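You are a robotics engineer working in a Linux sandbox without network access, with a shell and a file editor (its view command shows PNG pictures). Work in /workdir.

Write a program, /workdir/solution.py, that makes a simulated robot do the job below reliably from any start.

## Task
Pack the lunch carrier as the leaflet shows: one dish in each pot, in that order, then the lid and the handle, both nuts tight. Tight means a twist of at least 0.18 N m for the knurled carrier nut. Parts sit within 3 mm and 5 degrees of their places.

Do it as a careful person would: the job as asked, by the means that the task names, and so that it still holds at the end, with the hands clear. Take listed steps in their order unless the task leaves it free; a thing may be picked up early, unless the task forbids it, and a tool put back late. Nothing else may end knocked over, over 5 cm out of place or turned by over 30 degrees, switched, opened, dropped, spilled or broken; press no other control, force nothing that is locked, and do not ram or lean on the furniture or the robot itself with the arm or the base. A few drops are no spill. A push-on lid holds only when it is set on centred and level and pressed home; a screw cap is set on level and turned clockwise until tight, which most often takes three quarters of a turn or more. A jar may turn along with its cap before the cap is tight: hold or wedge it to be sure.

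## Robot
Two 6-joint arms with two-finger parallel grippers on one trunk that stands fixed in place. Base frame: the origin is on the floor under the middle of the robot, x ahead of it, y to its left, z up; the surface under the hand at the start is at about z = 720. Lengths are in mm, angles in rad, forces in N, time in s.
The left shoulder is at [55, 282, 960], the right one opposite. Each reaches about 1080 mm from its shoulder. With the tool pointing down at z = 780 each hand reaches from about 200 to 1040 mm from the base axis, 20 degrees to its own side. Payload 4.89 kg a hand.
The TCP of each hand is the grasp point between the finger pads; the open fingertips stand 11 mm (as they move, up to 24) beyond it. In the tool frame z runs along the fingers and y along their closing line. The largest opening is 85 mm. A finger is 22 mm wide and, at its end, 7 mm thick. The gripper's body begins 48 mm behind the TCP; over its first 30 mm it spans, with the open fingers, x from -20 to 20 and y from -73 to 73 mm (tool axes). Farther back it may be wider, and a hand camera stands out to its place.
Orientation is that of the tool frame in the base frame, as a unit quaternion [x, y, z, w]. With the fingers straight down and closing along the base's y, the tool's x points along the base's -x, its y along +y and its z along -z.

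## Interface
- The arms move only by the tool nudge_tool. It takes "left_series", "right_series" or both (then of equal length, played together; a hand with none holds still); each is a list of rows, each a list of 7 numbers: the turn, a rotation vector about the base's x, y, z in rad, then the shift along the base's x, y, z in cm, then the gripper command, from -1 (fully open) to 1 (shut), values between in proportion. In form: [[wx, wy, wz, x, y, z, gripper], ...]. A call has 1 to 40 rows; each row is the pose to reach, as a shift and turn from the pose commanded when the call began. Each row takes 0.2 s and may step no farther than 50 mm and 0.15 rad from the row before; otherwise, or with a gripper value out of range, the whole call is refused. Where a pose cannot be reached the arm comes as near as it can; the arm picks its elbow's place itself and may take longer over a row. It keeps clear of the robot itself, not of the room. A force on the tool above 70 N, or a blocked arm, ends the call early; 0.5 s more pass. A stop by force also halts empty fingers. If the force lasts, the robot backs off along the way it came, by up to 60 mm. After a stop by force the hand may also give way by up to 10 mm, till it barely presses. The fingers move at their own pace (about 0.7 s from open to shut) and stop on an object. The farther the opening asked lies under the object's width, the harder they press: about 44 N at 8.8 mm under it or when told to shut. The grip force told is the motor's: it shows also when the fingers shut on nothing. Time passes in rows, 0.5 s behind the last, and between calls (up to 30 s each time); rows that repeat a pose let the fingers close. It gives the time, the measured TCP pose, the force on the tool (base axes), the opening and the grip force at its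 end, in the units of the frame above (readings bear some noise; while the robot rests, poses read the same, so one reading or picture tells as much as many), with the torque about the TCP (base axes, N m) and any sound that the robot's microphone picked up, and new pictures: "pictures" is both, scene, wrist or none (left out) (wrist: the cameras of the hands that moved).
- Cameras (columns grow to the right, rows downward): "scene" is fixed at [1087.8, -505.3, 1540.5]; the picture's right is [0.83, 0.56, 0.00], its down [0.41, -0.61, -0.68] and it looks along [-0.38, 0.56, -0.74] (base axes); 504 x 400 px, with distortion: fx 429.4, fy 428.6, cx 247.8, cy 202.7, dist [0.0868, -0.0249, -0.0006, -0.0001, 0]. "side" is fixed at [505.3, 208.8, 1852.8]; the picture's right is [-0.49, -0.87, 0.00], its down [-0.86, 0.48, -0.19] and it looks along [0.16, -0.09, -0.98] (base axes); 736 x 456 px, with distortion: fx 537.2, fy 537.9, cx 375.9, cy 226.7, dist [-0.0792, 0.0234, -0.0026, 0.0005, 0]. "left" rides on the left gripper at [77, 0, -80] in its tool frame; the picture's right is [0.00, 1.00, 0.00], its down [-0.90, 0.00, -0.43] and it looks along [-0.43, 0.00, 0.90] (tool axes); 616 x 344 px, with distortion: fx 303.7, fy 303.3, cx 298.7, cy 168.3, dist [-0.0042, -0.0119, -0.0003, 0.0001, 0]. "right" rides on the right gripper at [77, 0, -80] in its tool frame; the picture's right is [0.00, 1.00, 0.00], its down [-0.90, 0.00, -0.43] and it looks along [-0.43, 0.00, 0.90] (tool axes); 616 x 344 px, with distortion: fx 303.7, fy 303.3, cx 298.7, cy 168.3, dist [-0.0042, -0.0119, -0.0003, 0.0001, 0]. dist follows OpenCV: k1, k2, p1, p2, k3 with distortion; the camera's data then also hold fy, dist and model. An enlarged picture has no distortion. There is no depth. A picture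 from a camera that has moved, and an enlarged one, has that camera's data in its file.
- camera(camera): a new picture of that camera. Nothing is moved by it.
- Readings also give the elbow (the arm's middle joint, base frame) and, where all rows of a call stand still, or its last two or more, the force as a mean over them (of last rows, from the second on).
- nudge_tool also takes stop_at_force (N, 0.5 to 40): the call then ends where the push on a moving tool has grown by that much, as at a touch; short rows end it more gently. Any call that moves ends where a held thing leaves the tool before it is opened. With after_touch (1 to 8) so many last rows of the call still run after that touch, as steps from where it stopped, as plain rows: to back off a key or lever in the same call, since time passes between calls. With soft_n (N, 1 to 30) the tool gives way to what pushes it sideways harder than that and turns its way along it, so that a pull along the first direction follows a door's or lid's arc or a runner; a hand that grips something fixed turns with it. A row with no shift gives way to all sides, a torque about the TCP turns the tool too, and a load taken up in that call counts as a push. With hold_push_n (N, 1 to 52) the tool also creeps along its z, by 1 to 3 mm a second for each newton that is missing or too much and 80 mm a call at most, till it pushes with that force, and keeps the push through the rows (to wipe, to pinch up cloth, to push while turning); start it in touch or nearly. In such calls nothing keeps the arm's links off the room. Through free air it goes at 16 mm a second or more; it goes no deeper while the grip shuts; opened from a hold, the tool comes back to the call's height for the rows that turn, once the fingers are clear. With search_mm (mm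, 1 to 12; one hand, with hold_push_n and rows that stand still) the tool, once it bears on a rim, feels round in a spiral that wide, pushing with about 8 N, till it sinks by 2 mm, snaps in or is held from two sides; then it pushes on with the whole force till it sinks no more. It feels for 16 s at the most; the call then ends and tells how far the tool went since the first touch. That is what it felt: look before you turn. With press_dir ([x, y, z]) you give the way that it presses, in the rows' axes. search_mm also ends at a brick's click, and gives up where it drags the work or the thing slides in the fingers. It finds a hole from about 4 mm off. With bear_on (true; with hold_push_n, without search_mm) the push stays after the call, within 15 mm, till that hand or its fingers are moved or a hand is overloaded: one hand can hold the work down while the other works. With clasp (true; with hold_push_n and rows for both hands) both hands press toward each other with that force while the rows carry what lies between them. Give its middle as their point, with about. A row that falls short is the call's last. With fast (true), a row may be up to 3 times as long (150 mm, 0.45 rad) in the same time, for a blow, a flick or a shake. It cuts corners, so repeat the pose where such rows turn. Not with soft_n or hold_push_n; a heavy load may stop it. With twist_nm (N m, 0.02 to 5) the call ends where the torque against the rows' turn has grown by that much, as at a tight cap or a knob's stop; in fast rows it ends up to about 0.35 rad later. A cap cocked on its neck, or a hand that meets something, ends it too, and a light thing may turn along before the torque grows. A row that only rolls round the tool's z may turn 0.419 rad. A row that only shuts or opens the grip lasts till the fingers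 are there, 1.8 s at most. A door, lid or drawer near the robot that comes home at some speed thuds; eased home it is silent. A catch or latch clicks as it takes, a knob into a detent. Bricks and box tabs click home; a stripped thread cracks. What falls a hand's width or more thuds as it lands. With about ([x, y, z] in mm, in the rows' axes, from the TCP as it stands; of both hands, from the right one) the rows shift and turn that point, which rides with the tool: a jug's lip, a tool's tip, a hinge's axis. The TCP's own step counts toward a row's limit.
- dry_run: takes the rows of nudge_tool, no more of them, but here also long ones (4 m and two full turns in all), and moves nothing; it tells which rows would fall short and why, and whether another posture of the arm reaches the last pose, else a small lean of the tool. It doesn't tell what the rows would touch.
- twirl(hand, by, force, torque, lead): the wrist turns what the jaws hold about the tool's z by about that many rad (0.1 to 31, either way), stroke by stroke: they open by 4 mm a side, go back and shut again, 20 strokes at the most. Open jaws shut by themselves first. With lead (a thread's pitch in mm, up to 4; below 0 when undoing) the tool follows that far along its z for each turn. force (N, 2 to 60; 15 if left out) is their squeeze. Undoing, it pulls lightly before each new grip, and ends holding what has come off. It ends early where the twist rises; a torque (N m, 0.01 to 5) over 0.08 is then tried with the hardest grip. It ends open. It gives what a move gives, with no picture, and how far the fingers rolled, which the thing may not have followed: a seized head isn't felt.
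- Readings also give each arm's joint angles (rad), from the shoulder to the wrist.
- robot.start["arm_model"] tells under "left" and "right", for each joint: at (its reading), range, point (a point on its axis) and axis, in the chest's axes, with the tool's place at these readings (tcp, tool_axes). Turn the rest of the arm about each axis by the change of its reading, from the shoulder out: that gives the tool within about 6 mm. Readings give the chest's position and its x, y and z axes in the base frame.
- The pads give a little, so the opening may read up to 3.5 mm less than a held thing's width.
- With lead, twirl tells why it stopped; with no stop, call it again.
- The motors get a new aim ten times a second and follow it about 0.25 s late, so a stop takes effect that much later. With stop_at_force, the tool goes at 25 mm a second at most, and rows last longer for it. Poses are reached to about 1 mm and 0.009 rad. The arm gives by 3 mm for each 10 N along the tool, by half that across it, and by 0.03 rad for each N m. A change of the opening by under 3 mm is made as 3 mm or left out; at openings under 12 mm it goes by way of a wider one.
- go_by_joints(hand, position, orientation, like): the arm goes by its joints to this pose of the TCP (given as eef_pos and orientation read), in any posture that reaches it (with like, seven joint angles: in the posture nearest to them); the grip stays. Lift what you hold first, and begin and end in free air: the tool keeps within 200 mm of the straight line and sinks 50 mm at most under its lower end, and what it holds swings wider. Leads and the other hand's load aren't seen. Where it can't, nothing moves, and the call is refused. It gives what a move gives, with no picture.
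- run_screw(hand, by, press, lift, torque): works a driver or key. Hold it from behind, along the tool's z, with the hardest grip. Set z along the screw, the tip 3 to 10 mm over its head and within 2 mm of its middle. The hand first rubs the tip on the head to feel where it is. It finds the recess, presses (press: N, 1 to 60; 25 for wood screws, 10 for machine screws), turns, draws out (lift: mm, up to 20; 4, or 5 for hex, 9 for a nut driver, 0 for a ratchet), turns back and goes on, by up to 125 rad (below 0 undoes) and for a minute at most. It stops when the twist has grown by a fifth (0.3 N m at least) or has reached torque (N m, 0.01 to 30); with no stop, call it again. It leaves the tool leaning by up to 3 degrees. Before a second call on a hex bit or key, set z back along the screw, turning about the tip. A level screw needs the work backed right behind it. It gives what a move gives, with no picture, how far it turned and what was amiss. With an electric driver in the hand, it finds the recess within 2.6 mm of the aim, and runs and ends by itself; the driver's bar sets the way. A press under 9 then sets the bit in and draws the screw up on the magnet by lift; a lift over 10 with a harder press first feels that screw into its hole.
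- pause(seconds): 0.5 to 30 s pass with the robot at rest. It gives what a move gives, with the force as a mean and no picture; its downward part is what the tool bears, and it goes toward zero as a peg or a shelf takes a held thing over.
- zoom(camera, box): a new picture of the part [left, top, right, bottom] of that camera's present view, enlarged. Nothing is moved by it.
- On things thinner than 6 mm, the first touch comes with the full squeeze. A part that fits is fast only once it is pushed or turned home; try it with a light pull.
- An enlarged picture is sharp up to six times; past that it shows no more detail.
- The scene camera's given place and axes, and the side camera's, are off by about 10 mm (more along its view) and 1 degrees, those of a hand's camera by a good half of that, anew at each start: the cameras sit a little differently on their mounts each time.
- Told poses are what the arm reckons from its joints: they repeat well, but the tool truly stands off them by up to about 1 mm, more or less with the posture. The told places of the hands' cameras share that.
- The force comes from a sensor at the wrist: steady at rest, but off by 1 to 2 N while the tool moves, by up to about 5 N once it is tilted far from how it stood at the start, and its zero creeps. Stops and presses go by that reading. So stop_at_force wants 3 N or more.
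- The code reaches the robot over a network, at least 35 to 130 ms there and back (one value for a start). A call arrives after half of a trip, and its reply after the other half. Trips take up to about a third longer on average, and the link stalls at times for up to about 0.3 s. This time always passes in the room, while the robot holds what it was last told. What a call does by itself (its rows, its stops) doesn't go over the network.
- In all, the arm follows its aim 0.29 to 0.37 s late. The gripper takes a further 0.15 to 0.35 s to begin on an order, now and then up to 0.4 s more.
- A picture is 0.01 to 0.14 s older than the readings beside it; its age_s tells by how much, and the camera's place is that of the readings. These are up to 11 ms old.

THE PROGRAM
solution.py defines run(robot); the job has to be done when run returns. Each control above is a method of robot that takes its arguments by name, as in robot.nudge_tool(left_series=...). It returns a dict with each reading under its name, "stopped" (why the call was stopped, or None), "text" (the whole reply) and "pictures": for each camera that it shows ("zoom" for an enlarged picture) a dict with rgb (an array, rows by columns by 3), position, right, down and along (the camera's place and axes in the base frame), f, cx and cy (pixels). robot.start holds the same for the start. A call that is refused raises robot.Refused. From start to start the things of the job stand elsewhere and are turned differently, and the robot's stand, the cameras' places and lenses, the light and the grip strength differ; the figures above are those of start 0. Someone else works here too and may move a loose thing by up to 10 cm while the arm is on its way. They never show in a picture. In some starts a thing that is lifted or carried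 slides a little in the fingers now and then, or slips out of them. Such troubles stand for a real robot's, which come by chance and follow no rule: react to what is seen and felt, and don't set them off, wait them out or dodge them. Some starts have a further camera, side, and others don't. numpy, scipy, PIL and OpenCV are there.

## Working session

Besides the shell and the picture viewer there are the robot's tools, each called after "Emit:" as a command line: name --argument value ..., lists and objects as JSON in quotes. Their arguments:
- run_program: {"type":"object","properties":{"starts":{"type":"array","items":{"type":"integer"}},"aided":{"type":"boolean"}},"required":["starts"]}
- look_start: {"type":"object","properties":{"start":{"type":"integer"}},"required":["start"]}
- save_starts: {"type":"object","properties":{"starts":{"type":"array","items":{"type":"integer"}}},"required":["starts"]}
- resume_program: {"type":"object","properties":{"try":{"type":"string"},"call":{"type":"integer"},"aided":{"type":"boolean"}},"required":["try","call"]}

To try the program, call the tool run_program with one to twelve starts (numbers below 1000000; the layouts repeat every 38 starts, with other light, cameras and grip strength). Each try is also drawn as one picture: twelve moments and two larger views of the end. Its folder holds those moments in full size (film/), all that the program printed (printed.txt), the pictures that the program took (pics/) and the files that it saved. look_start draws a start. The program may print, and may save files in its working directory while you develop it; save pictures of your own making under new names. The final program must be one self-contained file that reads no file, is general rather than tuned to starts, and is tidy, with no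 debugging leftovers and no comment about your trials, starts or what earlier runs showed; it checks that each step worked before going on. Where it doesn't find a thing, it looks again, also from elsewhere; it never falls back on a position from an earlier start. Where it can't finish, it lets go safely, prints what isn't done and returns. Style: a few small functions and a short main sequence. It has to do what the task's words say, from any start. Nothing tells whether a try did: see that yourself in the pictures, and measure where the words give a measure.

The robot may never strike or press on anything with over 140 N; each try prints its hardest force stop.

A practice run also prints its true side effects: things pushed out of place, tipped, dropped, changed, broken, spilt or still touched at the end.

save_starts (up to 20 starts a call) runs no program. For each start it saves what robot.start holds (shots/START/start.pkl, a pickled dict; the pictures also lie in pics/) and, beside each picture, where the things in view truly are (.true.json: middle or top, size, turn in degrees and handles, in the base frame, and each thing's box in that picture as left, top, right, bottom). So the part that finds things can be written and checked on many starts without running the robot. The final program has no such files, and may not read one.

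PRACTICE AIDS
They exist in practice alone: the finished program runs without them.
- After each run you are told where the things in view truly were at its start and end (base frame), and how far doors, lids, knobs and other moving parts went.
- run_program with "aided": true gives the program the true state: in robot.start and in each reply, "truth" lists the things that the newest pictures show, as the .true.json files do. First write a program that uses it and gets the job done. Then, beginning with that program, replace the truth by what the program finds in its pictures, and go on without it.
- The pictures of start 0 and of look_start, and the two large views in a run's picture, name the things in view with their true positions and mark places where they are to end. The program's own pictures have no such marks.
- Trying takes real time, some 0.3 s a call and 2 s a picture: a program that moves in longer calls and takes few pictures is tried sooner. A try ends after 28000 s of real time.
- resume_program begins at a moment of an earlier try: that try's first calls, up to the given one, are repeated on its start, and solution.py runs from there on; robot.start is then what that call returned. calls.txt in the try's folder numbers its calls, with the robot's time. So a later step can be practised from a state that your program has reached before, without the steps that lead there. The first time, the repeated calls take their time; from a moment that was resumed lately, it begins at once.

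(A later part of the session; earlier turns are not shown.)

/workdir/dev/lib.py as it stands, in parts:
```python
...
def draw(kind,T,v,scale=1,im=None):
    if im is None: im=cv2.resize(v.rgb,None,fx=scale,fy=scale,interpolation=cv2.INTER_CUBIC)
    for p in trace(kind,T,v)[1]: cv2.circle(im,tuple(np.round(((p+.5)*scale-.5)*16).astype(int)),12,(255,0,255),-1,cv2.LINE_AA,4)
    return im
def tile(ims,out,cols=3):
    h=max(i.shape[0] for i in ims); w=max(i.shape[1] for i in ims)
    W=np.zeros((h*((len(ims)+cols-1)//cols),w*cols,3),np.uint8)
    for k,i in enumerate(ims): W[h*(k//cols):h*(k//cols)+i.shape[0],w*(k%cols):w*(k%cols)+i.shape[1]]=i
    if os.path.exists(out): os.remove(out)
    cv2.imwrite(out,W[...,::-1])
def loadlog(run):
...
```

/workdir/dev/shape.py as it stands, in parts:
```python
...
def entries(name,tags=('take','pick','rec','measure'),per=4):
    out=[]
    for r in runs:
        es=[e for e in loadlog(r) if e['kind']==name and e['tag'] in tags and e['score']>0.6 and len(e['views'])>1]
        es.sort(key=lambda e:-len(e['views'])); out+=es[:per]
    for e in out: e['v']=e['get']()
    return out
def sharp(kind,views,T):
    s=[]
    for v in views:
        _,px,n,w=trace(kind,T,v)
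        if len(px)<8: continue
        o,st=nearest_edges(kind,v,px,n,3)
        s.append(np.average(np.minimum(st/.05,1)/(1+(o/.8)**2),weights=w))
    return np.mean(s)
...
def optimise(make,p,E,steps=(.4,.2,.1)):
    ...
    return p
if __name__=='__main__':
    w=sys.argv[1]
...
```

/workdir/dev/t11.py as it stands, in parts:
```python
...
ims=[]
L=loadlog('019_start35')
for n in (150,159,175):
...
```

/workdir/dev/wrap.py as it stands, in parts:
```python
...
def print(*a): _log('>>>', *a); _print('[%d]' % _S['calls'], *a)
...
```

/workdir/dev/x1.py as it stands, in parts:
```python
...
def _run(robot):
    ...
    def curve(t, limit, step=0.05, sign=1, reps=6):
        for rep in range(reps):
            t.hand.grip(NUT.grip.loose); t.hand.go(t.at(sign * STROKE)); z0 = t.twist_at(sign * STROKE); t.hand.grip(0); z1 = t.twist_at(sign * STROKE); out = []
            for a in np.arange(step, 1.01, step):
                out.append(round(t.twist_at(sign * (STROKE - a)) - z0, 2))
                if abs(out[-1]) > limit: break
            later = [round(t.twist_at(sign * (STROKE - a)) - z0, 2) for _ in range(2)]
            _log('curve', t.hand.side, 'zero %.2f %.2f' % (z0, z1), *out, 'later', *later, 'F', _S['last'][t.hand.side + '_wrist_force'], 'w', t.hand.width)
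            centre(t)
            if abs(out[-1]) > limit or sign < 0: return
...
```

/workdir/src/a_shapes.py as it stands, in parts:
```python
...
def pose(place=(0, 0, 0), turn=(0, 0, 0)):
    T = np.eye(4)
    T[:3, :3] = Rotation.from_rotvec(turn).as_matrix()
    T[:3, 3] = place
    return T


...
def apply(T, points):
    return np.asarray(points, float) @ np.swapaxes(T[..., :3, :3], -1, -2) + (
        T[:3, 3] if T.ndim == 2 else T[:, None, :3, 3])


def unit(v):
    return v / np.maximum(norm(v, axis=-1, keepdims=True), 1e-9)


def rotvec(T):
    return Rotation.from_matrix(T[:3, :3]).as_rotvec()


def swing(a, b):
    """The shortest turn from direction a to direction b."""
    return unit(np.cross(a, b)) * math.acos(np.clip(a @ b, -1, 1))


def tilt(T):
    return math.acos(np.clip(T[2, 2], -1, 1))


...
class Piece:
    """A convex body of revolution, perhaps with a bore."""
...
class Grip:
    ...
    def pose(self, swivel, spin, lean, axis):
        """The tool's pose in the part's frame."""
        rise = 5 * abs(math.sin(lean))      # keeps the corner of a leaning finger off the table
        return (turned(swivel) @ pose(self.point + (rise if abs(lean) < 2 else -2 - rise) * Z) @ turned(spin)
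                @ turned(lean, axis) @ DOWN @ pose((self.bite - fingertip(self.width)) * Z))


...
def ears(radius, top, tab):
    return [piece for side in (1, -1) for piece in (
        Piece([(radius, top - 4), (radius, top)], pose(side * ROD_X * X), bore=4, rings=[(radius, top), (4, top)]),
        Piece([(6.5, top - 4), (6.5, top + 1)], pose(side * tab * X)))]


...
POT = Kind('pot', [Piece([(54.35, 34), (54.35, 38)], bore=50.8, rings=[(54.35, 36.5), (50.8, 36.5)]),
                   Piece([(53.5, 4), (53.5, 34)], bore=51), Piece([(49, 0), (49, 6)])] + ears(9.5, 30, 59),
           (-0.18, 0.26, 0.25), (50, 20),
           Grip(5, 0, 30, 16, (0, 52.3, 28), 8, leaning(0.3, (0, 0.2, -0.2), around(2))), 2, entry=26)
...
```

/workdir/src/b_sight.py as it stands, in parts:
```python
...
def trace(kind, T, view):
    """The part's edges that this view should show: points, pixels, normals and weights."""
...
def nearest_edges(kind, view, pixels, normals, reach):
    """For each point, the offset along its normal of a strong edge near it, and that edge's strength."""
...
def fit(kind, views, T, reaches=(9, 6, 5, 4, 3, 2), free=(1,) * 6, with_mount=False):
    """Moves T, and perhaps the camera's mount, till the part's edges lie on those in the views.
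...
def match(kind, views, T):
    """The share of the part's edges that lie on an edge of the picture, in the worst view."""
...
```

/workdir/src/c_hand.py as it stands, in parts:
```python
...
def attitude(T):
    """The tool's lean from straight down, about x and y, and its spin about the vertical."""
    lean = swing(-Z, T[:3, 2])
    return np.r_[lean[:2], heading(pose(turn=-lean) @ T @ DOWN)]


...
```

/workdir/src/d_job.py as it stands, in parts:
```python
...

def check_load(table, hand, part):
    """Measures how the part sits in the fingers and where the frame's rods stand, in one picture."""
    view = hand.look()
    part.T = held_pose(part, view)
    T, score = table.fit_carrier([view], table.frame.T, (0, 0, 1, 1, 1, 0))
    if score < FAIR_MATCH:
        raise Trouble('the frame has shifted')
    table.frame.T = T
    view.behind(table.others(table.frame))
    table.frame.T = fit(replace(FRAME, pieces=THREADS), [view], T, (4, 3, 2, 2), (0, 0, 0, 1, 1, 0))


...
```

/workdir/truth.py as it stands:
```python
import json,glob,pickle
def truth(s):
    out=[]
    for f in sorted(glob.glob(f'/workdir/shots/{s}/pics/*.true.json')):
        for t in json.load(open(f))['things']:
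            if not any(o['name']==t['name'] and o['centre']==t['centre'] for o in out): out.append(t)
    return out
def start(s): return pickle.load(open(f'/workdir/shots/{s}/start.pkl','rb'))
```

View /tmp/a.png

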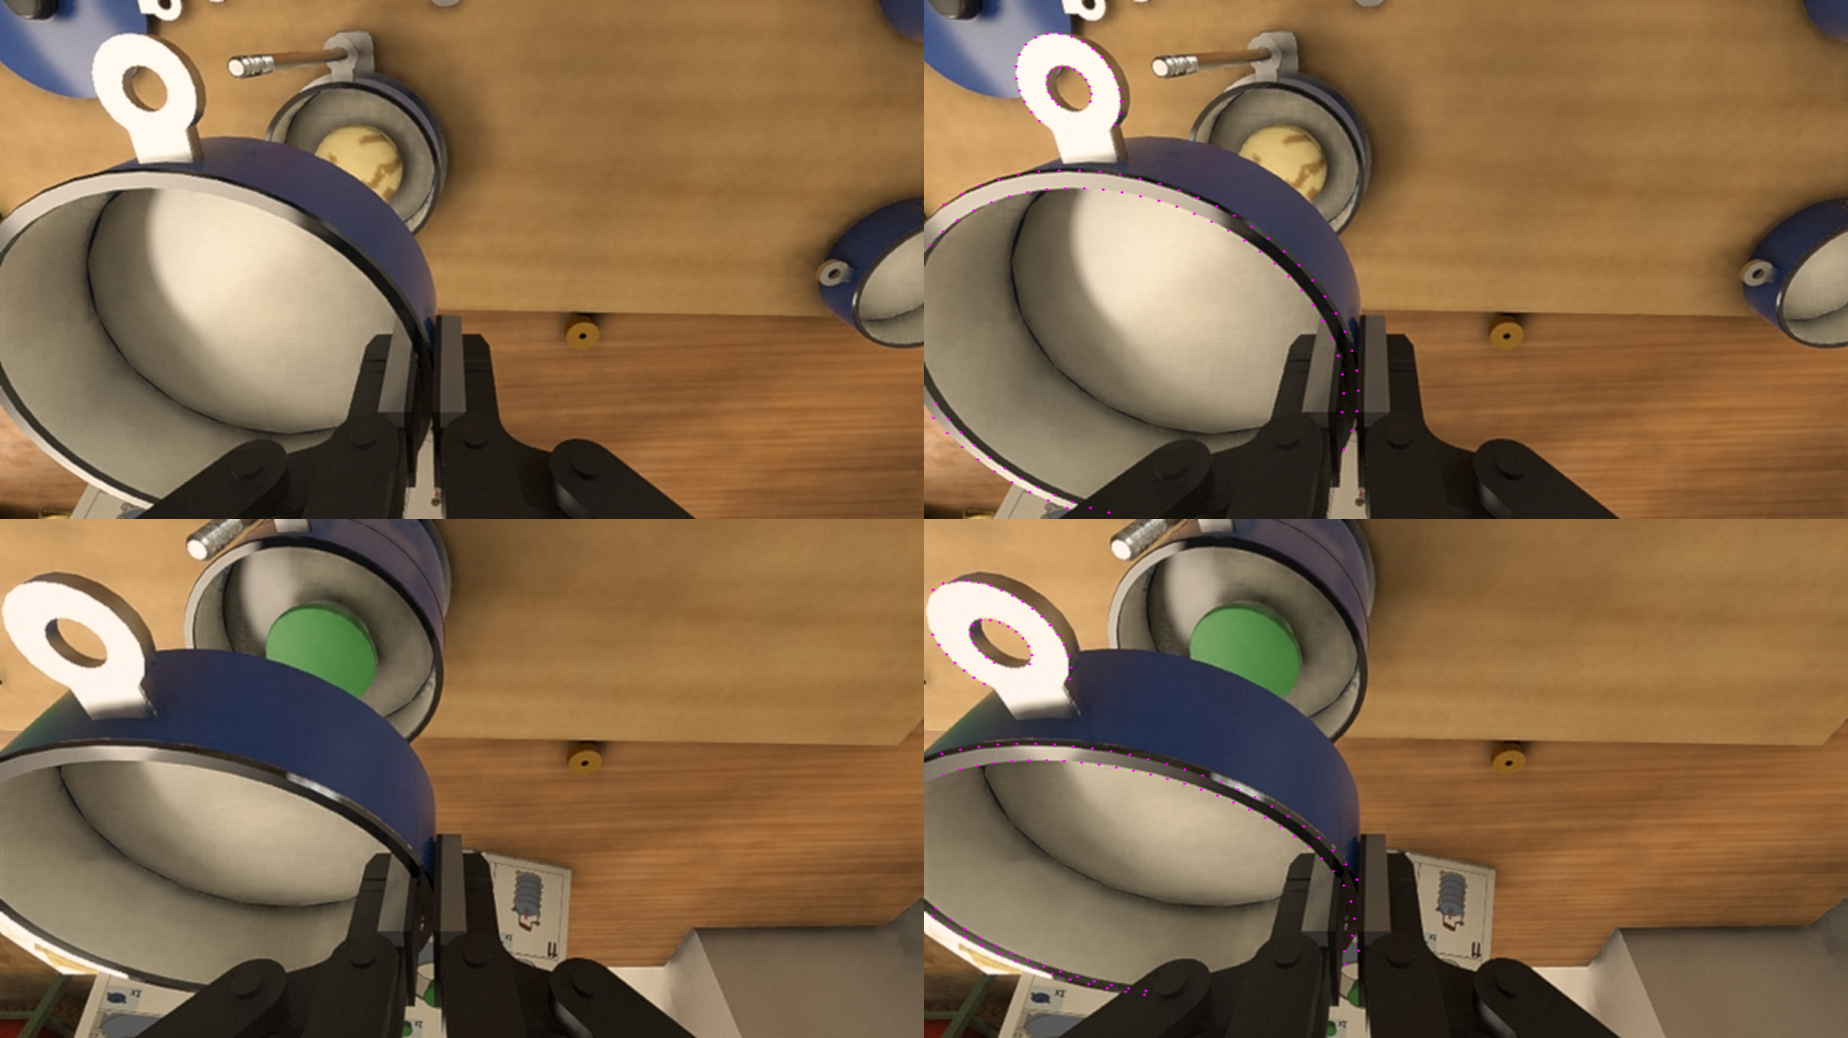

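```bash
cd /workdir/dev; cat > t16.py <<'E'
from lib import *
ims=[]
L=loadlog('019_start17')
es=[e for e in L if e['tag']=='held_pose' and e['kind']=='pot']
def cr(v,T,box,k=6):
    im=draw(POT,T,v,k); x,y=box; return im[y*k:(y+80)*k,x*k:(x+105)*k]
for e,bs in ((es[1],[(20,90),(170,130),(0,260)]),(es[3],[(20,120),(170,150),(0,250)])):
    v=e['get']()[0]
    for b in bs: ims.append(cr(v,e['T'],b))
tile(ims,'/tmp/a.png',3)
E
python t16.py
```

```text
(no output)
```

View /tmp/a.png

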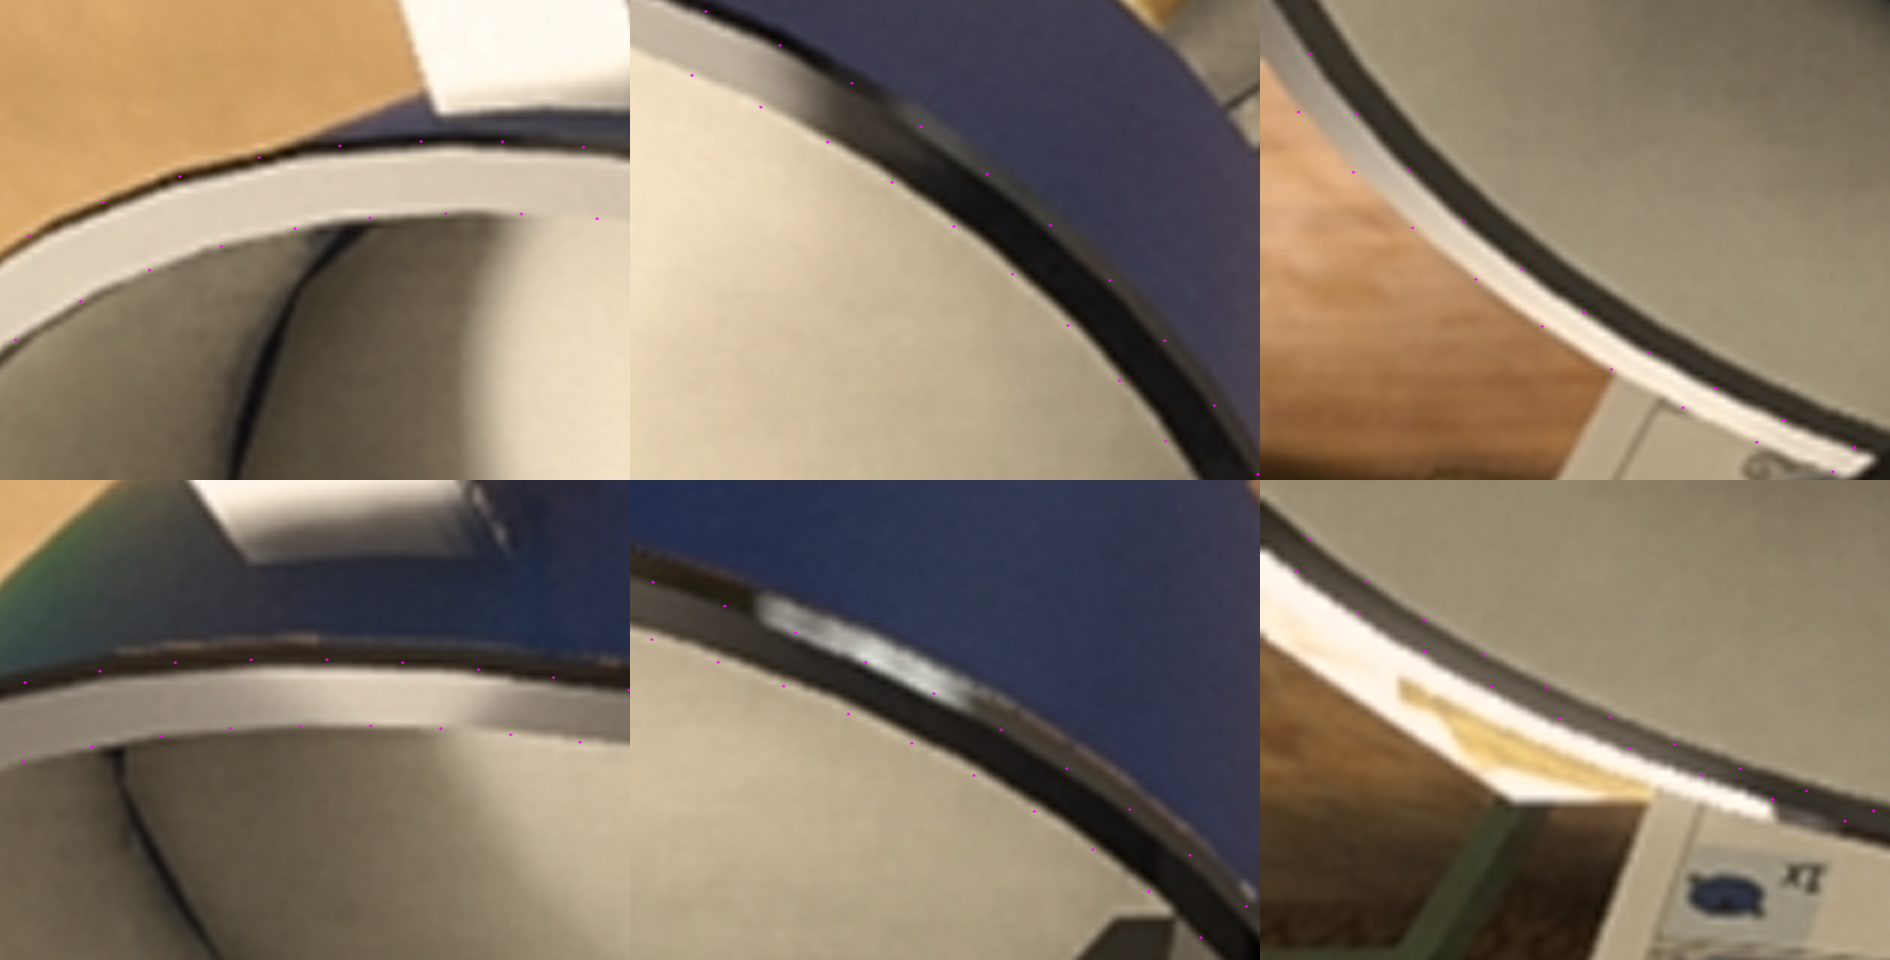

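```bash
cd /workdir/dev; cat > t17.py <<'E'
from shape import *
runs+=['019_start15','019_start17','019_start19','019_start35']
def held(name,every=1):
    out=[]
    for r in runs:
        seen=set()
        es=[e for e in loadlog(r) if e['kind']==name and e['tag'] in('held_pose','check_load','check','insert')]
        last={}
        for e in es: last[e['n']]=e
        es=list(last.values())
        if len(es)>8: es=es[:3]+es[3::6]
        out+=es
    for e in out: e['v']=e['get']()
    return out
def make(p):
    ro,ri,zt,zb,rf,zf,rb,zl=p
    return dataclasses.replace(POT,pieces=[Piece([(ro,zb),(ro,zt)],bore=ri,rings=[(ro,zt),(ri,zt)]),
        Piece([(rb,zl),(rb,zb)],bore=51,rings=[(ro,zb),(ri,zb)]),Piece([(49,0),(49,6)],rings=[(rf,zf)] if rf else [])]+ears(9.5,30,59))
if __name__=='__main__':
    E=held('pot'); print(len(E))
    p=[54.35,50.8,38,35.5,0,6,53.5,4]
    K=make(p)
    for e in E:
        v=e['v'][0]; T=fit(K,e['v'],e['T']); 
        if e['t']: print(e['run'],e['n'],'%.2f %.2f'%(sharp(POT,e['v'],e['T']),sharp(K,e['v'],T)),apply(e['T'],POT.middle)-e['t']['centre'],apply(T,POT.middle)-e['t']['centre'],(inv(v.hand.T)@T)[:3,3],v.hand.width, np.degrees(tilt(T)).round(1),e['t']['tilt'])
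E
python t17.py
```

```text
40
012_start0 118 0.69 0.56 [-0.31  0.1   0.42] [-0.4   0.09 -0.5 ] [ -0.03 -51.8   44.53] 4.8 0.4 0
012_start0 194 0.76 0.61 [-0.01  0.19 -0.02] [ 0.04  0.29 -1.22] [ 0.21 52.54 44.99] 4.8 0.1 0
012_start0 268 0.76 0.68 [ 0.24  0.43 -1.48] [ 0.41  0.38 -1.39] [-8.44 52.85 44.43] 4.8 1.3 1
012_start0 342 0.56 0.55 [-1.35  0.95  0.38] [-0.27  0.41 -0.54] [ 8.85 52.85 43.26] 4.8 1.3 2
012_start0 349 0.54 0.55 [-0.85  1.16 -0.08] [ 0.27  0.61 -1.02] [ 8.85 52.97 42.93] 4.8 1.6 2
012_start17 189 0.76 0.68 [-0.16 -0.22 -0.48] [ 0.29  0.03 -0.84] [ -3.07 -52.84  45.96] 4.8 0.8 0
012_start17 372 0.77 0.61 [ 0.92 -0.78 -0.38] [ 1.11 -0.62 -1.77] [-0.34 53.38 46.81] 4.8 0.6 0
012_start17 485 0.73 0.62 [ 0.74 -0.23 -1.51] [ 1.22 -0.29 -1.93] [-0.52 53.41 45.15] 4.8 0.5 0
012_start17 491 0.74 0.63 [ 0.52 -0.08 -1.58] [ 1.01 -0.14 -2.  ] [-0.81 53.58 44.89] 4.8 1.7 2
012_start17 741 0.55 0.50 [ 0.08 -0.36 -0.35] [ 0.05 -0.28 -0.08] [  4.84 -52.32  44.22] 4.8 0.8 1
015_start2 119 0.75 0.57 [-0.23  0.11  0.  ] [-0.16  0.16 -1.28] [-0.72 52.03 44.53] 4.8 0.3 0
015_start2 351 0.72 0.56 [ 0.13 -0.09  0.72] [ 0.2  -0.03 -0.58] [-0.68 52.04 44.61] 4.8 0.3 0
015_start2 426 0.71 0.53 [-0.66  0.86  0.24] [ 0.07  0.87 -0.9 ] [  3.11 -51.82  45.89] 4.8 1.4 0
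015_start2 500 0.75 0.57 [-0.1   0.46  0.89] [ 0.01  0.53 -0.51] [-0.42 51.7  44.98] 4.8 0.2 0
015_start17 119 0.53 0.50 [ 0.75 -1.09 -0.22] [ 0.88 -1.74 -1.82] [ -1.3  -53.11  46.65] 4.4 0.5 0
015_start17 125 0.49 0.49 [ 0.69 -0.43 -0.19] [ 0.75 -0.92 -1.75] [ -1.08 -53.29  46.45] 4.4 0.2 0
015_start17 199 0.69 0.61 [-0.05  0.02 -0.73] [-0.02 -0.09 -0.74] [ -0.38 -51.37  42.74] 4.8 0.7 0
015_start17 274 0.64 0.51 [ 0.11 -0.68 -1.21] [ 0.37 -0.19 -1.78] [ 1.96 52.85 45.03] 4.8 0.7 0
015_start17 348 0.61 0.60 [ 0.27  0.14 -0.41] [ 0.83 -0.43 -1.05] [  6.02 -52.53  44.96] 4.8 3.2 4
015_start19 119 0.68 0.57 [-0.34  0.13  0.23] [-0.62  0.11 -0.44] [ 6.02 51.03 44.6 ] 4.8 0.3 1
015_start35 119 0.72 0.60 [ 0.72  0.4  -0.74] [ 0.94  0.21 -1.05] [ 0.06 52.91 44.77] 4.8 0.3 0
015_start35 195 0.69 0.55 [ 0.3   1.32 -0.38] [ 0.22  1.44 -0.96] [ -1.26 -52.57  47.26] 4.5 0.9 0
015_start35 270 0.70 0.57 [ 0.61  0.08 -1.25] [ 0.28 -0.08 -0.79] [-8.94 52.95 44.07] 4.8 1.3 1
015_start35 344 0.57 0.50 [-0.5  -0.91  2.86] [-0.23 -0.59  1.46] [-5.8  51.48 45.04] 4.8 6.0 8
015_start35 352 0.73 0.60 [ 0.54 -0.24  0.2 ] [ 0.75  0.05 -0.98] [-5.37 53.29 47.9 ] 4.8 3.7 3
019_start15 127 0.74 0.59 [0.39 0.52 0.25] [ 0.44  0.62 -1.02] [ 0.45 52.64 45.33] 4.8 0.2 0
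019_start15 203 0.66 0.57 [ 0.83  0.36 -0.89] [ 1.9   0.43 -1.75] [ -0.23 -53.72  45.4 ] 4.8 0.4 0
019_start15 280 0.63 0.58 [-0.38 -0.23  1.2 ] [-0.34 -0.53  0.12] [ 4.73 52.15 43.81] 4.8 0.6 1
019_start15 390 0.54 0.60 [-0.94  0.19  0.29] [-0.29 -0.29 -0.48] [ 8.37 52.34 42.96] 4.8 0.7 1
019_start17 119 0.67 0.62 [ 0.87 -0.01  0.49] [ 0.83 -0.29 -0.91] [ -0.8  -52.46  44.72] 4.8 0.9 0
019_start17 193 0.71 0.65 [1.07 0.11 0.47] [ 1.01  0.04 -0.85] [ -0.4  -52.26  44.55] 4.8 0.7 0
019_start17 268 0.67 0.52 [ 0.98 -0.12  0.52] [ 1.03  0.34 -1.02] [ 1.62 53.17 45.1 ] 4.8 0.5 0
019_start17 371 0.59 0.56 [-0.66  2.7   1.56] [0.2  1.33 0.35] [  7.61 -50.69  42.61] 4.8 0.9 2
019_start17 407 0.58 0.53 [-0.05  3.52  1.39] [0.73 2.08 0.17] [  7.42 -50.87  42.05] 4.8 1.5 2
019_start17 481 0.62 0.61 [0.24 1.27 0.6 ] [ 0.84  0.21 -0.37] [  6.11 -51.92  44.51] 4.8 1.4 2
019_start17 554 0.57 0.56 [-0.2   1.39  1.39] [0.5  1.25 0.04] [  7.3  -51.15  42.12] 4.8 0.6 1
019_start17 627 0.54 0.57 [-0.3   3.68  1.9 ] [0.27 1.92 0.37] [  7.57 -50.15  43.01] 3.6 1.5 3
019_start17 698 0.52 0.58 [-0.91  2.16  1.67] [0.26 0.58 0.58] [  7.78 -51.29  41.92] 3.6 1.3 2
019_start19 119 0.65 0.56 [-0.59 -0.3  -0.91] [-0.4  -0.37 -0.81] [ 5.09 51.59 45.23] 4.8 0.7 1
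019_start35 119 0.75 0.60 [0.68 0.25 0.08] [ 0.88  0.39 -1.39] [ 0.03 52.78 44.89] 4.8 0.1 0
```

```bash
cd /workdir/dev; cat > t18.py <<'E'
from t17 import *
import shape
E=held('pot')[::2]+entries('pot',per=1)
print(len(E))
def sharp2(kind,views,T):
    s=[]
    for v in views:
        _,px,n,w=trace(kind,T,v)
        if len(px)<8: continue
        o,st=nearest_edges(kind,v,px,n,3)
        s.append(np.average(np.minimum(st/.05,1)/(1+(o/.8)**2),weights=w))
    return np.mean(s)
def score(K,E,keep=False):
    s=[]
    for e in E:
        T=fit(K,e['v'],e['T'],(4,3,2,2)); s.append(sharp2(K,e['v'],T))
        if keep: e['T']=T
    return np.mean(s)
shape.score=score
def mk(p): return make([p[0],p[1],p[2],p[3],0,6,53.5,4])
for e in E: e['T']=fit(mk([54.35,50.8,38,35.5]),e['v'],e['T'])
p=shape.optimise(mk,[54.35,50.8,38,35.5],E,(.4,.2,.1))
for rf in (49,50,50.5,51):
    print(rf,[ '%.3f'%score(make([*p,rf,zf,53.5,4]),E[:20]) for zf in (4,5,6,7,8)])
E
time python t18.py
```

```text
32
[54.35 50.8  38.   35.5 ] 0.5953678071697235
[53.95 51.2  37.6  35.5 ] 0.670544326653133
[54.15 51.   37.4  35.5 ] 0.7088051396738664
[54.05 50.9  37.4  35.5 ] 0.7142128173547306
err [[-0.29  0.32  0.26  0.79  0.67 -0.21 -0.24  0.66  0.06  0.79  0.85  0.39  0.53  1.34 -0.41  1.1   0.    0.76  0.24 -0.43 -0.47 -0.86  0.16 -0.04 -0.74  0.27 -0.72  0.78  0.63  0.07 -0.83  0.47]
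 [ 0.21  0.35  0.58 -0.65 -0.12  0.27  0.98 -1.1  -0.75 -0.42  0.28 -0.05  0.03  0.47 -0.28  0.28  0.39  0.22  0.73 -0.39  0.39  0.54 -0.19  0.94  0.68 -0.25  0.68  0.67  0.48 -0.26  0.79  0.67]
 [-0.41 -1.19 -1.04 -1.17 -1.36 -0.95  0.13 -1.23 -1.38 -0.96 -0.61 -0.66 -0.53 -1.12 -0.4  -0.73 -0.24 -0.33 -0.43 -0.82 -0.5   0.1  -0.72 -0.36 -0.48 -1.04 -0.74 -0.81 -0.39 -0.86 -0.98 -0.59]]
49 ['0.663', '0.665', '0.720', '0.693', '0.713']
50 ['0.679', '0.733', '0.698', '0.720', '0.692']
50.5 ['0.698', '0.731', '0.705', '0.710', '0.691']
51 ['0.714', '0.711', '0.731', '0.684', '0.686']
real	0m27.519s
user	0m26.455s
sys	0m1.060s
```

```bash
cd /workdir/dev; cat > t19.py <<'E'
from t17 import *
E=held('pot')
for name,K in (('old',POT),('new',make([54.05,50.9,37.4,35.5,0,6,53.5,4])),('floor',make([54.05,50.9,37.4,35.5,51,6,53.5,4]))):
    rows=[]
    for e in E:
        v=e['v'][0]; T=fit(K,e['v'],e['T']); 
        T2=fit(K,e['v'],e['T']@pose((1,-1,1),(0.01,-0.01,0.02)))
        rows.append([*(apply(T,POT.middle)-e['t']['centre']),abs(apply(inv(v.hand.T)@T,34*Z)[1]),match(K,e['v'],T),np.degrees(tilt(T))-e['t']['tilt'],norm(apply(T,[[68,0,28],[-68,0,28]])-apply(T2,[[68,0,28],[-68,0,28]]),axis=1).max()])
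    rows=np.array(rows); print(name,rows.mean(0),rows.std(0)); print(rows[-8:-2]); print(rows[:,3])
E
time python t19.py
```

```text
old [ 0.12  0.45  0.06 51.77  0.86 -0.16  1.9 ] [0.6  1.1  0.9  1.11 0.06 0.97 2.08]
[[-0.71  2.97  1.63 49.13  0.85 -1.63  5.63]
 [ 0.09  4.04  1.84 48.88  0.8  -1.86  4.81]
 [ 0.24  1.28  0.6  50.57  0.88 -1.82  7.53]
 [-0.23  1.16  1.24 50.7   0.85  0.02  4.23]
 [-0.32  3.65  1.85 48.8   0.79 -2.78  3.36]
 [-0.66  2.3   1.85 49.18  0.73 -1.84  3.69]]
[51.85 52.3  51.95 51.68 51.61 52.01 53.09 53.07 53.22 51.79 51.93 51.99 50.94 51.58 52.69 52.83 51.84 52.29 51.68 51.17 52.65 52.39 52.36 52.58 52.58 52.34 53.13 51.88 51.49 52.08 52.16 52.52 49.13
 48.88 50.57 50.7  48.8  49.18 51.38 52.41]
new [ 0.28  0.24 -0.3  51.93  0.88 -0.05  2.42] [0.46 0.71 0.51 0.79 0.04 0.49 2.  ]
[[-0.02  1.32  0.67 50.41  0.9  -0.97  2.7 ]
 [ 0.53  2.24  0.5  50.23  0.87 -0.48  2.68]
 [ 0.75  0.25 -0.01 51.25  0.94 -0.43  2.5 ]
 [ 0.21  1.11  0.07 50.67  0.91  0.08  4.5 ]
 [ 0.26  2.34  0.81 49.83  0.85 -1.62  2.69]
 [-0.03  0.86  0.99 50.35  0.89 -0.6   2.63]]
[51.84 52.19 51.85 52.24 52.25 52.05 53.04 53.08 53.21 51.89 51.92 51.98 51.22 51.57 52.54 52.6  52.12 52.28 52.09 51.16 52.63 52.38 52.23 52.48 52.55 52.26 53.1  51.9  51.59 52.1  52.01 52.53 50.41
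 50.23 51.25 50.67 49.83 50.35 51.38 52.38]
floor [ 0.22  0.3  -0.28 51.89  0.86 -0.1   2.13] [0.46 0.68 0.62 0.8  0.05 0.59 1.66]
[[-0.07  1.58  0.73 50.2   0.88 -1.15  3.07]
 [ 0.41  2.31  0.46 50.18  0.86 -0.51  2.88]
 [ 0.69  0.63  0.17 50.94  0.89 -0.67  2.32]
 [ 0.24  0.94 -0.04 50.81  0.9   0.19  4.68]
 [ 0.11  1.92  0.6  50.14  0.88 -1.33  3.32]
 [-0.24  1.36  1.12 49.91  0.85 -0.89  3.23]]
[51.86 52.19 51.83 52.19 52.22 52.02 53.02 53.07 53.23 51.94 51.91 51.98 51.18 51.55 52.4  52.52 51.93 52.27 52.02 51.15 52.61 52.37 52.19 52.33 52.56 52.23 53.05 51.88 51.56 51.85 51.89 52.48 50.2
 50.18 50.94 50.81 50.14 49.91 51.35 52.42]
real	0m3.752s
user	0m3.235s
sys	0m0.515s
```

```bash
cd /workdir/dev; cat > t19.py <<'E'
from t17 import *
E=held('pot')
K=make([54.05,50.9,37.4,35.5,0,6,53.5,4])
def sharp2(views,T): return sharp(K,views,T)
def centred(T,H):
    M=inv(H)@T; s=np.sign(M[1,3]); 
    # axis into the plane of the pads
    a=M[:3,2]; b=unit(a*[1,0,1]); c=apply(M,34*Z)
    M=pose(c*[1,0,1]+s*52.05*Y,swing(a,b))@pose(turn=rotvec(M))@pose(-34*Z)
    return H@M
ear=lambda T:apply(T,[[68,0,28],[-68,0,28]])
rng=np.random.default_rng(0)
res={k:[] for k in 'abc'}
for e in E:
    v=e['v'][0]; H=v.hand.T; out={k:[] for k in 'abc'}
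    for i in range(6):
        S=e['T']@pose(rng.normal(size=3)*.7,rng.normal(size=3)*.012)
        A=fit(K,e['v'],S); B=fit(K,e['v'],centred(S,H),free=(0,1,1,1,0,1)); C=fit(K,e['v'],B,(2,2,2))
        out['a'].append(A); out['b'].append(B); out['c'].append(C)
    line='%s %d lean %.2f '%(e['run'],e['n'],norm(attitude(H)[:2]))
    for k in 'abc':
        P=np.array([ear(T) for T in out[k]]); sp=np.sqrt(((P-P.mean(0))[...,:2]**2).sum(-1).mean(0)).max()
        q=np.mean([sharp2(e['v'],T) for T in out[k]]); err=np.mean([apply(T,POT.middle)-e['t']['centre'] for T in out[k]],0)
        res[k].append([sp,q,*err]); line+=' | %.2f q%.2f %s t%.1f'%(sp,q,err.round(1),np.degrees(tilt(out[k][0])))
    print(line,e['t']['tilt'])
for k in 'abc': print(k,np.mean(res[k],0),np.std(res[k],0))
E
time python t19.py
```

```text
012_start0 118 lean 0.00  | 0.52 q0.74 [-0.3  0.2 -0.1] t0.5 | 0.01 q0.74 [-0.6  0.1 -0.5] t0.3 | 0.01 q0.76 [-0.3  0.2 -0.1] t0.4 0
012_start0 194 lean 0.00  | 0.73 q0.69 [-0.2  0.3 -0.1] t1.2 | 0.74 q0.72 [-0.3  0.3 -0.2] t0.4 | 0.74 q0.73 [-0.3  0.2 -0.2] t0.3 0
012_start0 268 lean 0.29  | 0.18 q0.68 [ 0.2  0.4 -1.2] t1.4 | 0.17 q0.60 [ 0.1  0.4 -1. ] t1.2 | 0.36 q0.66 [ 0.1  0.4 -1.2] t1.0 1
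012_start0 342 lean 0.30  | 1.41 q0.58 [-0.7  0.9  0.3] t0.5 | 0.76 q0.50 [-0.8  0.6  0.4] t0.4 | 0.47 q0.66 [-0.4  0.5  0. ] t1.2 2
012_start0 349 lean 0.31  | 0.75 q0.62 [-0.   0.8 -0.6] t1.2 | 0.27 q0.48 [-0.3  0.5 -0.6] t0.5 | 0.38 q0.61 [-0.1  0.7 -0.9] t0.9 2
012_start17 189 lean 0.10  | 0.19 q0.67 [-0.1 -0.1 -0.2] t0.1 | 0.02 q0.68 [-0.1 -0.1  0.2] t0.4 | 0.01 q0.70 [-0.1 -0.1  0. ] t0.1 0
012_start17 372 lean 0.01  | 1.48 q0.64 [ 1.3 -1.1 -1.2] t1.5 | 1.05 q0.52 [-0.1 -0.8 -0.2] t0.8 | 1.18 q0.61 [ 0.4 -0.9 -0.5] t0.4 0
012_start17 485 lean 0.00  | 0.20 q0.59 [ 0.6 -0.1 -1.7] t0.0 | 0.22 q0.42 [-0.1  0.4 -1.2] t0.6 | 0.32 q0.51 [ 0.2  0.3 -1.3] t0.3 0
012_start17 491 lean 0.02  | 0.38 q0.66 [ 0.4  0.  -1.2] t0.4 | 0.29 q0.51 [-0.5  0.4 -0.6] t1.4 | 0.27 q0.56 [-0.3  0.3 -0.5] t0.8 2
012_start17 741 lean 0.21  | 0.17 q0.67 [ 0.1 -0.3  0. ] t0.7 | 0.14 q0.59 [ 0.  -0.3 -0.1] t0.7 | 0.10 q0.66 [ 0.2 -0.3 -0.2] t0.8 1
015_start2 119 lean 0.00  | 0.58 q0.63 [-0.3  0.3 -0.5] t0.3 | 0.37 q0.64 [-0.1  0.3 -0.7] t0.2 | 0.54 q0.65 [-0.2  0.3 -0.6] t0.2 0
015_start2 351 lean 0.00  | 0.66 q0.60 [-0.   0.1  0.5] t0.2 | 0.29 q0.61 [ 0.2 -0.1  0.2] t0.2 | 0.39 q0.62 [ 0.1 -0.   0.4] t0.2 0
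015_start2 426 lean 0.10  | 1.75 q0.54 [-0.3  0.9  0. ] t0.4 | 2.13 q0.54 [ 0.6  1.3 -0.2] t0.4 | 2.26 q0.60 [0.1 1.1 0.1] t0.3 0
015_start2 500 lean 0.00  | 1.40 q0.51 [-0.6  0.4  1.4] t0.1 | 1.18 q0.46 [ 0.4 -0.3  0.5] t0.2 | 1.24 q0.49 [-0.  -0.1  0.9] t0.0 0
015_start17 119 lean 0.01  | 1.00 q0.62 [ 0.7 -1.  -0.8] t0.5 | 0.90 q0.59 [ 0.4 -0.6 -0.5] t0.5 | 1.15 q0.64 [ 0.5 -0.8 -0.6] t0.4 0
015_start17 125 lean 0.01  | 0.97 q0.63 [ 0.6 -0.3 -0.7] t0.1 | 0.70 q0.61 [ 0.3  0.3 -0.3] t0.4 | 0.84 q0.65 [ 0.4  0.  -0.5] t0.2 0
015_start17 199 lean 0.00  | 0.87 q0.68 [-0.1 -0.3 -1.1] t0.1 | 0.01 q0.75 [-0.  -0.5 -0.9] t0.4 | 0.03 q0.78 [ 0.  -0.6 -0.9] t0.1 0
015_start17 274 lean 0.11  | 0.27 q0.69 [ 0.1 -0.5 -0.9] t1.0 | 0.17 q0.65 [-0.1 -0.8 -0.7] t1.0 | 0.23 q0.69 [ 0.1 -0.6 -0.9] t1.1 0
015_start17 348 lean 0.30  | 0.71 q0.66 [ 0.6  0.1 -0.6] t2.7 | 0.14 q0.62 [ 0.9 -0.2 -0.6] t3.6 | 0.16 q0.75 [ 0.7 -0.3 -0.8] t3.3 4
015_start19 119 lean 0.20  | 0.87 q0.61 [-0.2  0.   0. ] t1.6 | 0.22 q0.53 [ 0.4 -0.4 -0.7] t1.9 | 0.26 q0.69 [-0.4 -0.  -0.3] t1.5 1
015_start35 119 lean 0.00  | 0.11 q0.63 [ 0.8  0.4 -0.6] t0.1 | 0.14 q0.57 [ 0.2  0.6 -0.1] t0.2 | 0.12 q0.63 [ 0.6  0.5 -0.4] t0.0 0
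015_start35 195 lean 0.01  | 0.71 q0.62 [ 0.4  1.4 -0.8] t0.5 | 0.05 q0.64 [-0.2  1.1 -0.2] t0.4 | 0.03 q0.67 [ 0.1  1.2 -0.6] t0.4 0
015_start35 270 lean 0.30  | 0.01 q0.77 [ 0.4 -0.1 -0.3] t1.8 | 0.09 q0.64 [-0.3 -0.   0.1] t0.9 | 0.16 q0.70 [ 0.2  0.  -0.7] t1.7 1
015_start35 344 lean 0.31  | 0.46 q0.68 [ 0.1 -0.1  0.7] t6.7 | 0.24 q0.58 [-0.1 -0.6  1.9] t6.3 | 0.31 q0.62 [ 0.1 -0.5  1.6] t6.1 8
015_start35 352 lean 0.21  | 0.30 q0.74 [ 0.4 -0.   0. ] t3.2 | 0.01 q0.65 [-0.2  0.   0.7] t3.0 | 0.01 q0.76 [ 0.5  0.  -0.2] t3.2 3
019_start15 127 lean 0.01  | 1.45 q0.69 [ 0.7  0.4 -0.6] t0.2 | 0.01 q0.72 [0.  0.7 0. ] t0.3 | 0.01 q0.74 [ 0.2  0.6 -0.3] t0.1 0
019_start15 203 lean 0.00  | 1.01 q0.58 [ 1.1 -0.  -0.7] t0.1 | 1.14 q0.46 [ 0.2 -0.3 -0.2] t0.8 | 1.15 q0.56 [ 0.8 -0.1 -0.7] t0.3 0
019_start15 280 lean 0.21  | 0.82 q0.63 [-0.4 -0.4  0.6] t1.6 | 0.54 q0.59 [-0.3 -0.3  0.5] t0.7 | 0.61 q0.68 [-0.3 -0.3  0.3] t0.6 1
019_start15 390 lean 0.29  | 0.69 q0.63 [-0.6 -0.2  0.1] t0.8 | 0.32 q0.49 [-0.3 -0.2  0.5] t0.4 | 0.42 q0.63 [-0.4 -0.1  0.3] t0.6 1
019_start17 119 lean 0.01  | 1.06 q0.67 [1.  0.2 0.5] t3.6 | 0.05 q0.74 [ 0.9  0.1 -0.1] t0.5 | 0.16 q0.76 [ 0.9  0.  -0.2] t0.5 0
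019_start17 193 lean 0.00  | 0.71 q0.71 [1.1 0.6 0.3] t0.4 | 0.03 q0.74 [ 1.2  0.2 -0.2] t0.3 | 0.12 q0.77 [ 1.1  0.2 -0.3] t0.4 0
019_start17 268 lean 0.10  | 0.09 q0.69 [ 0.8 -0.2  0.1] t0.2 | 0.01 q0.64 [ 0.6 -0.6  0.3] t0.4 | 0.01 q0.69 [ 0.8 -0.2  0.1] t0.2 0
019_start17 371 lean 0.30  | 2.20 q0.53 [-0.5  2.5  1.7] t0.6 | 1.32 q0.43 [-0.1 -0.2  1.2] t0.6 | 1.52 q0.49 [-0.1 -0.3  0.9] t1.0 2
019_start17 407 lean 0.30  | 2.30 q0.56 [-0.3  3.1  1.4] t0.7 | 1.41 q0.45 [0.4 0.7 1.1] t0.9 | 1.37 q0.47 [0.4 0.6 1. ] t1.1 2
019_start17 481 lean 0.26  | 1.19 q0.63 [0.4 0.9 0.8] t0.4 | 2.66 q0.46 [ 0.5 -0.2  0.7] t0.5 | 2.62 q0.49 [ 0.6 -0.3  0.5] t0.6 2
019_start17 554 lean 0.28  | 1.52 q0.51 [-0.2  1.9  1.2] t1.2 | 1.96 q0.38 [0.5 0.  0.7] t0.5 | 2.14 q0.45 [0.5 0.  0.7] t0.8 1
019_start17 627 lean 0.28  | 1.73 q0.49 [-1.3  3.2  2.3] t1.4 | 2.75 q0.34 [0.6 0.1 1.5] t1.6 | 2.80 q0.39 [0.5 0.2 1.5] t1.1 3
019_start17 698 lean 0.30  | 1.93 q0.55 [-0.5  1.9  1.5] t1.2 | 2.65 q0.35 [-0.2 -0.6  1.2] t0.7 | 2.78 q0.38 [-0.  -0.7  1. ] t0.8 2
019_start19 119 lean 0.20  | 1.14 q0.59 [-0.6 -0.3 -1. ] t0.9 | 0.50 q0.54 [ 0.1 -0.6 -1. ] t1.2 | 0.27 q0.66 [-0.3 -0.4 -0.8] t0.9 1
019_start35 119 lean 0.01  | 0.03 q0.68 [ 0.7  0.5 -0.5] t0.1 | 0.06 q0.66 [ 0.3  0.6 -0.1] t0.4 | 0.01 q0.68 [ 0.6  0.5 -0.5] t0.2 0
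a [ 0.86  0.63  0.13  0.41 -0.05] [0.6  0.06 0.58 0.95 0.9 ]
b [0.64 0.57 0.1  0.03 0.02] [0.79 0.11 0.42 0.5  0.71]
c [ 0.69  0.63  0.19  0.04 -0.12] [0.81 0.1  0.4  0.47 0.69]
real	0m8.334s
user	0m7.781s
sys	0m0.535s
```

```bash
cd /workdir/dev; cat > t20.py <<'E'
from t17 import *
E=[e for e in held('pot') if e['run']=='019_start17' and e['n']>300]
K=make([54.05,50.9,37.4,35.5,0,6,53.5,4])
rng=np.random.default_rng(0); ims=[]
for e in E:
    v=e['v'][0]; H=v.hand.T; R=[]
    for i in range(80):
        S=e['T']@pose(rng.normal(size=3)*1.5,rng.normal(size=3)*.02)
        A=fit(K,e['v'],S,(9,6,5,4,3,2,2,2)); R.append((sharp(K,e['v'],A),A))
    R.sort(key=lambda r:-r[0])
    for q,A in R[:40:8]: print(e['n'],'%.2f %.2f'%(q,match(K,e['v'],A)),apply(A,POT.middle)-e['t']['centre'],apply(inv(H)@A,34*Z),np.degrees(rotvec(A)),e['t']['yaw'],e['t']['tilt'])
    if len(ims)<2: ims.append(draw(K,R[0][1],v,3)[:1032,:1000])
tile(ims,'/tmp/a.png',2)
E
time python t20.py
```

```text
371 0.73 0.92 [0.04 0.71 0.32] [ -2.21 -50.95  10.1 ] [-1.22 -0.13 -2.2 ] -2.0 2
371 0.61 0.83 [0.07 3.13 1.07] [ -2.24 -48.97   9.31] [ 0.4  -0.72 -0.49] -2.0 2
371 0.50 0.69 [-0.75  1.22  1.89] [ -1.91 -50.95   8.37] [ 0.57 -0.11 -3.3 ] -2.0 2
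371 0.46 0.65 [-1.16  1.66  2.59] [ -1.77 -50.7    7.59] [ 1.22  0.09 -3.82] -2.0 2
371 0.44 0.61 [-1.95  5.65  1.52] [ -0.75 -46.82   8.36] [ 1.54  0.89 -3.11] -2.0 2
407 0.75 0.90 [ 0.58  1.09 -0.13] [ -2.56 -51.21   9.88] [-2.11  0.27 -3.45] -3.0 2
407 0.64 0.82 [1.04 1.5  1.11] [ -3.   -50.82   8.71] [-2.07 -1.09 -2.85] -3.0 2
407 0.60 0.81 [0.43 3.5  0.47] [ -2.4  -49.28   9.16] [-0.38  0.03 -2.04] -3.0 2
407 0.50 0.71 [-0.55  3.83  1.67] [ -1.8  -48.9    7.71] [-0.89 -0.02 -5.17] -3.0 2
407 0.46 0.64 [-0.8   2.89  2.68] [ -2.02 -50.29   6.74] [ 0.75  0.32 -4.84] -3.0 2
481 0.77 0.94 [0.74 0.28 0.  ] [ -2.29 -51.22  11.19] [-1.46 -0.59 -1.19] -1.0 2
481 0.76 0.94 [ 0.79 -0.08 -0.2 ] [ -2.31 -51.55  11.41] [-1.58 -0.54 -1.37] -1.0 2
481 0.65 0.85 [0.78 1.81 1.21] [ -2.36 -49.93   9.95] [-0.58 -1.46 -0.17] -1.0 2
481 0.54 0.75 [-0.85  2.79  1.9 ] [ -1.25 -49.     8.94] [-0.62 -0.19 -3.03] -1.0 2
481 0.51 0.67 [ 0.77  0.31 -1.37] [ -2.22 -51.31  12.59] [-0.94  0.36 -3.26] -1.0 2
554 0.77 0.93 [ 0.26  0.69 -0.21] [ -2.28 -51.03   9.75] [-1.    0.88 -1.67] -1.0 1
554 0.72 0.91 [ 0.15  0.34 -0.47] [ -2.19 -51.32  10.  ] [-1.25  1.19 -1.99] -1.0 1
554 0.64 0.83 [-0.15  0.44 -1.26] [ -1.89 -51.35  10.74] [-0.82  2.02 -2.13] -1.0 1
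554 0.53 0.69 [-0.73  1.58  1.71] [ -1.87 -50.71   7.64] [ 1.04  1.03 -2.92] -1.0 1
554 0.46 0.65 [0.58 2.2  2.69] [ -2.8  -50.24   6.9 ] [ 1.82 -1.3  -1.16] -1.0 1
627 0.68 0.88 [0.17 1.84 0.6 ] [ -1.68 -50.2   10.05] [-1.77 -0.2  -2.33] -3.0 3
627 0.61 0.82 [0.14 3.15 0.61] [ -1.79 -49.23  10.04] [-0.47 -0.22 -1.44] -3.0 3
627 0.57 0.78 [0.78 2.77 1.87] [ -2.31 -49.54   8.89] [-0.95 -1.81 -1.34] -3.0 3
627 0.48 0.66 [-2.59  4.46  2.79] [ -0.21 -47.46   7.28] [-1.2   0.61 -4.71] -3.0 3
627 0.46 0.64 [-0.5   3.13  2.85] [ -1.62 -49.55   7.67] [ 0.88 -0.63 -2.63] -3.0 3
698 0.71 0.90 [0.01 0.21 0.51] [ -1.95 -50.89   9.42] [-1.81 -0.15 -2.47] -2.0 2
698 0.69 0.87 [-0.09  1.25  1.23] [ -2.08 -50.01   8.7 ] [-1.12 -0.61 -1.81] -2.0 2
698 0.68 0.89 [-0.11  1.06  1.09] [ -2.02 -50.16   8.83] [-1.29 -0.48 -1.95] -2.0 2
698 0.61 0.81 [0.   1.9  0.86] [ -2.16 -49.62   9.11] [-0.21 -0.45 -1.31] -2.0 2
698 0.47 0.67 [-1.9   1.97  3.32] [ -1.27 -49.53   6.25] [ 0.71  0.39 -3.38] -2.0 2
real	0m7.979s
user	0m7.471s
sys	0m0.504s
```

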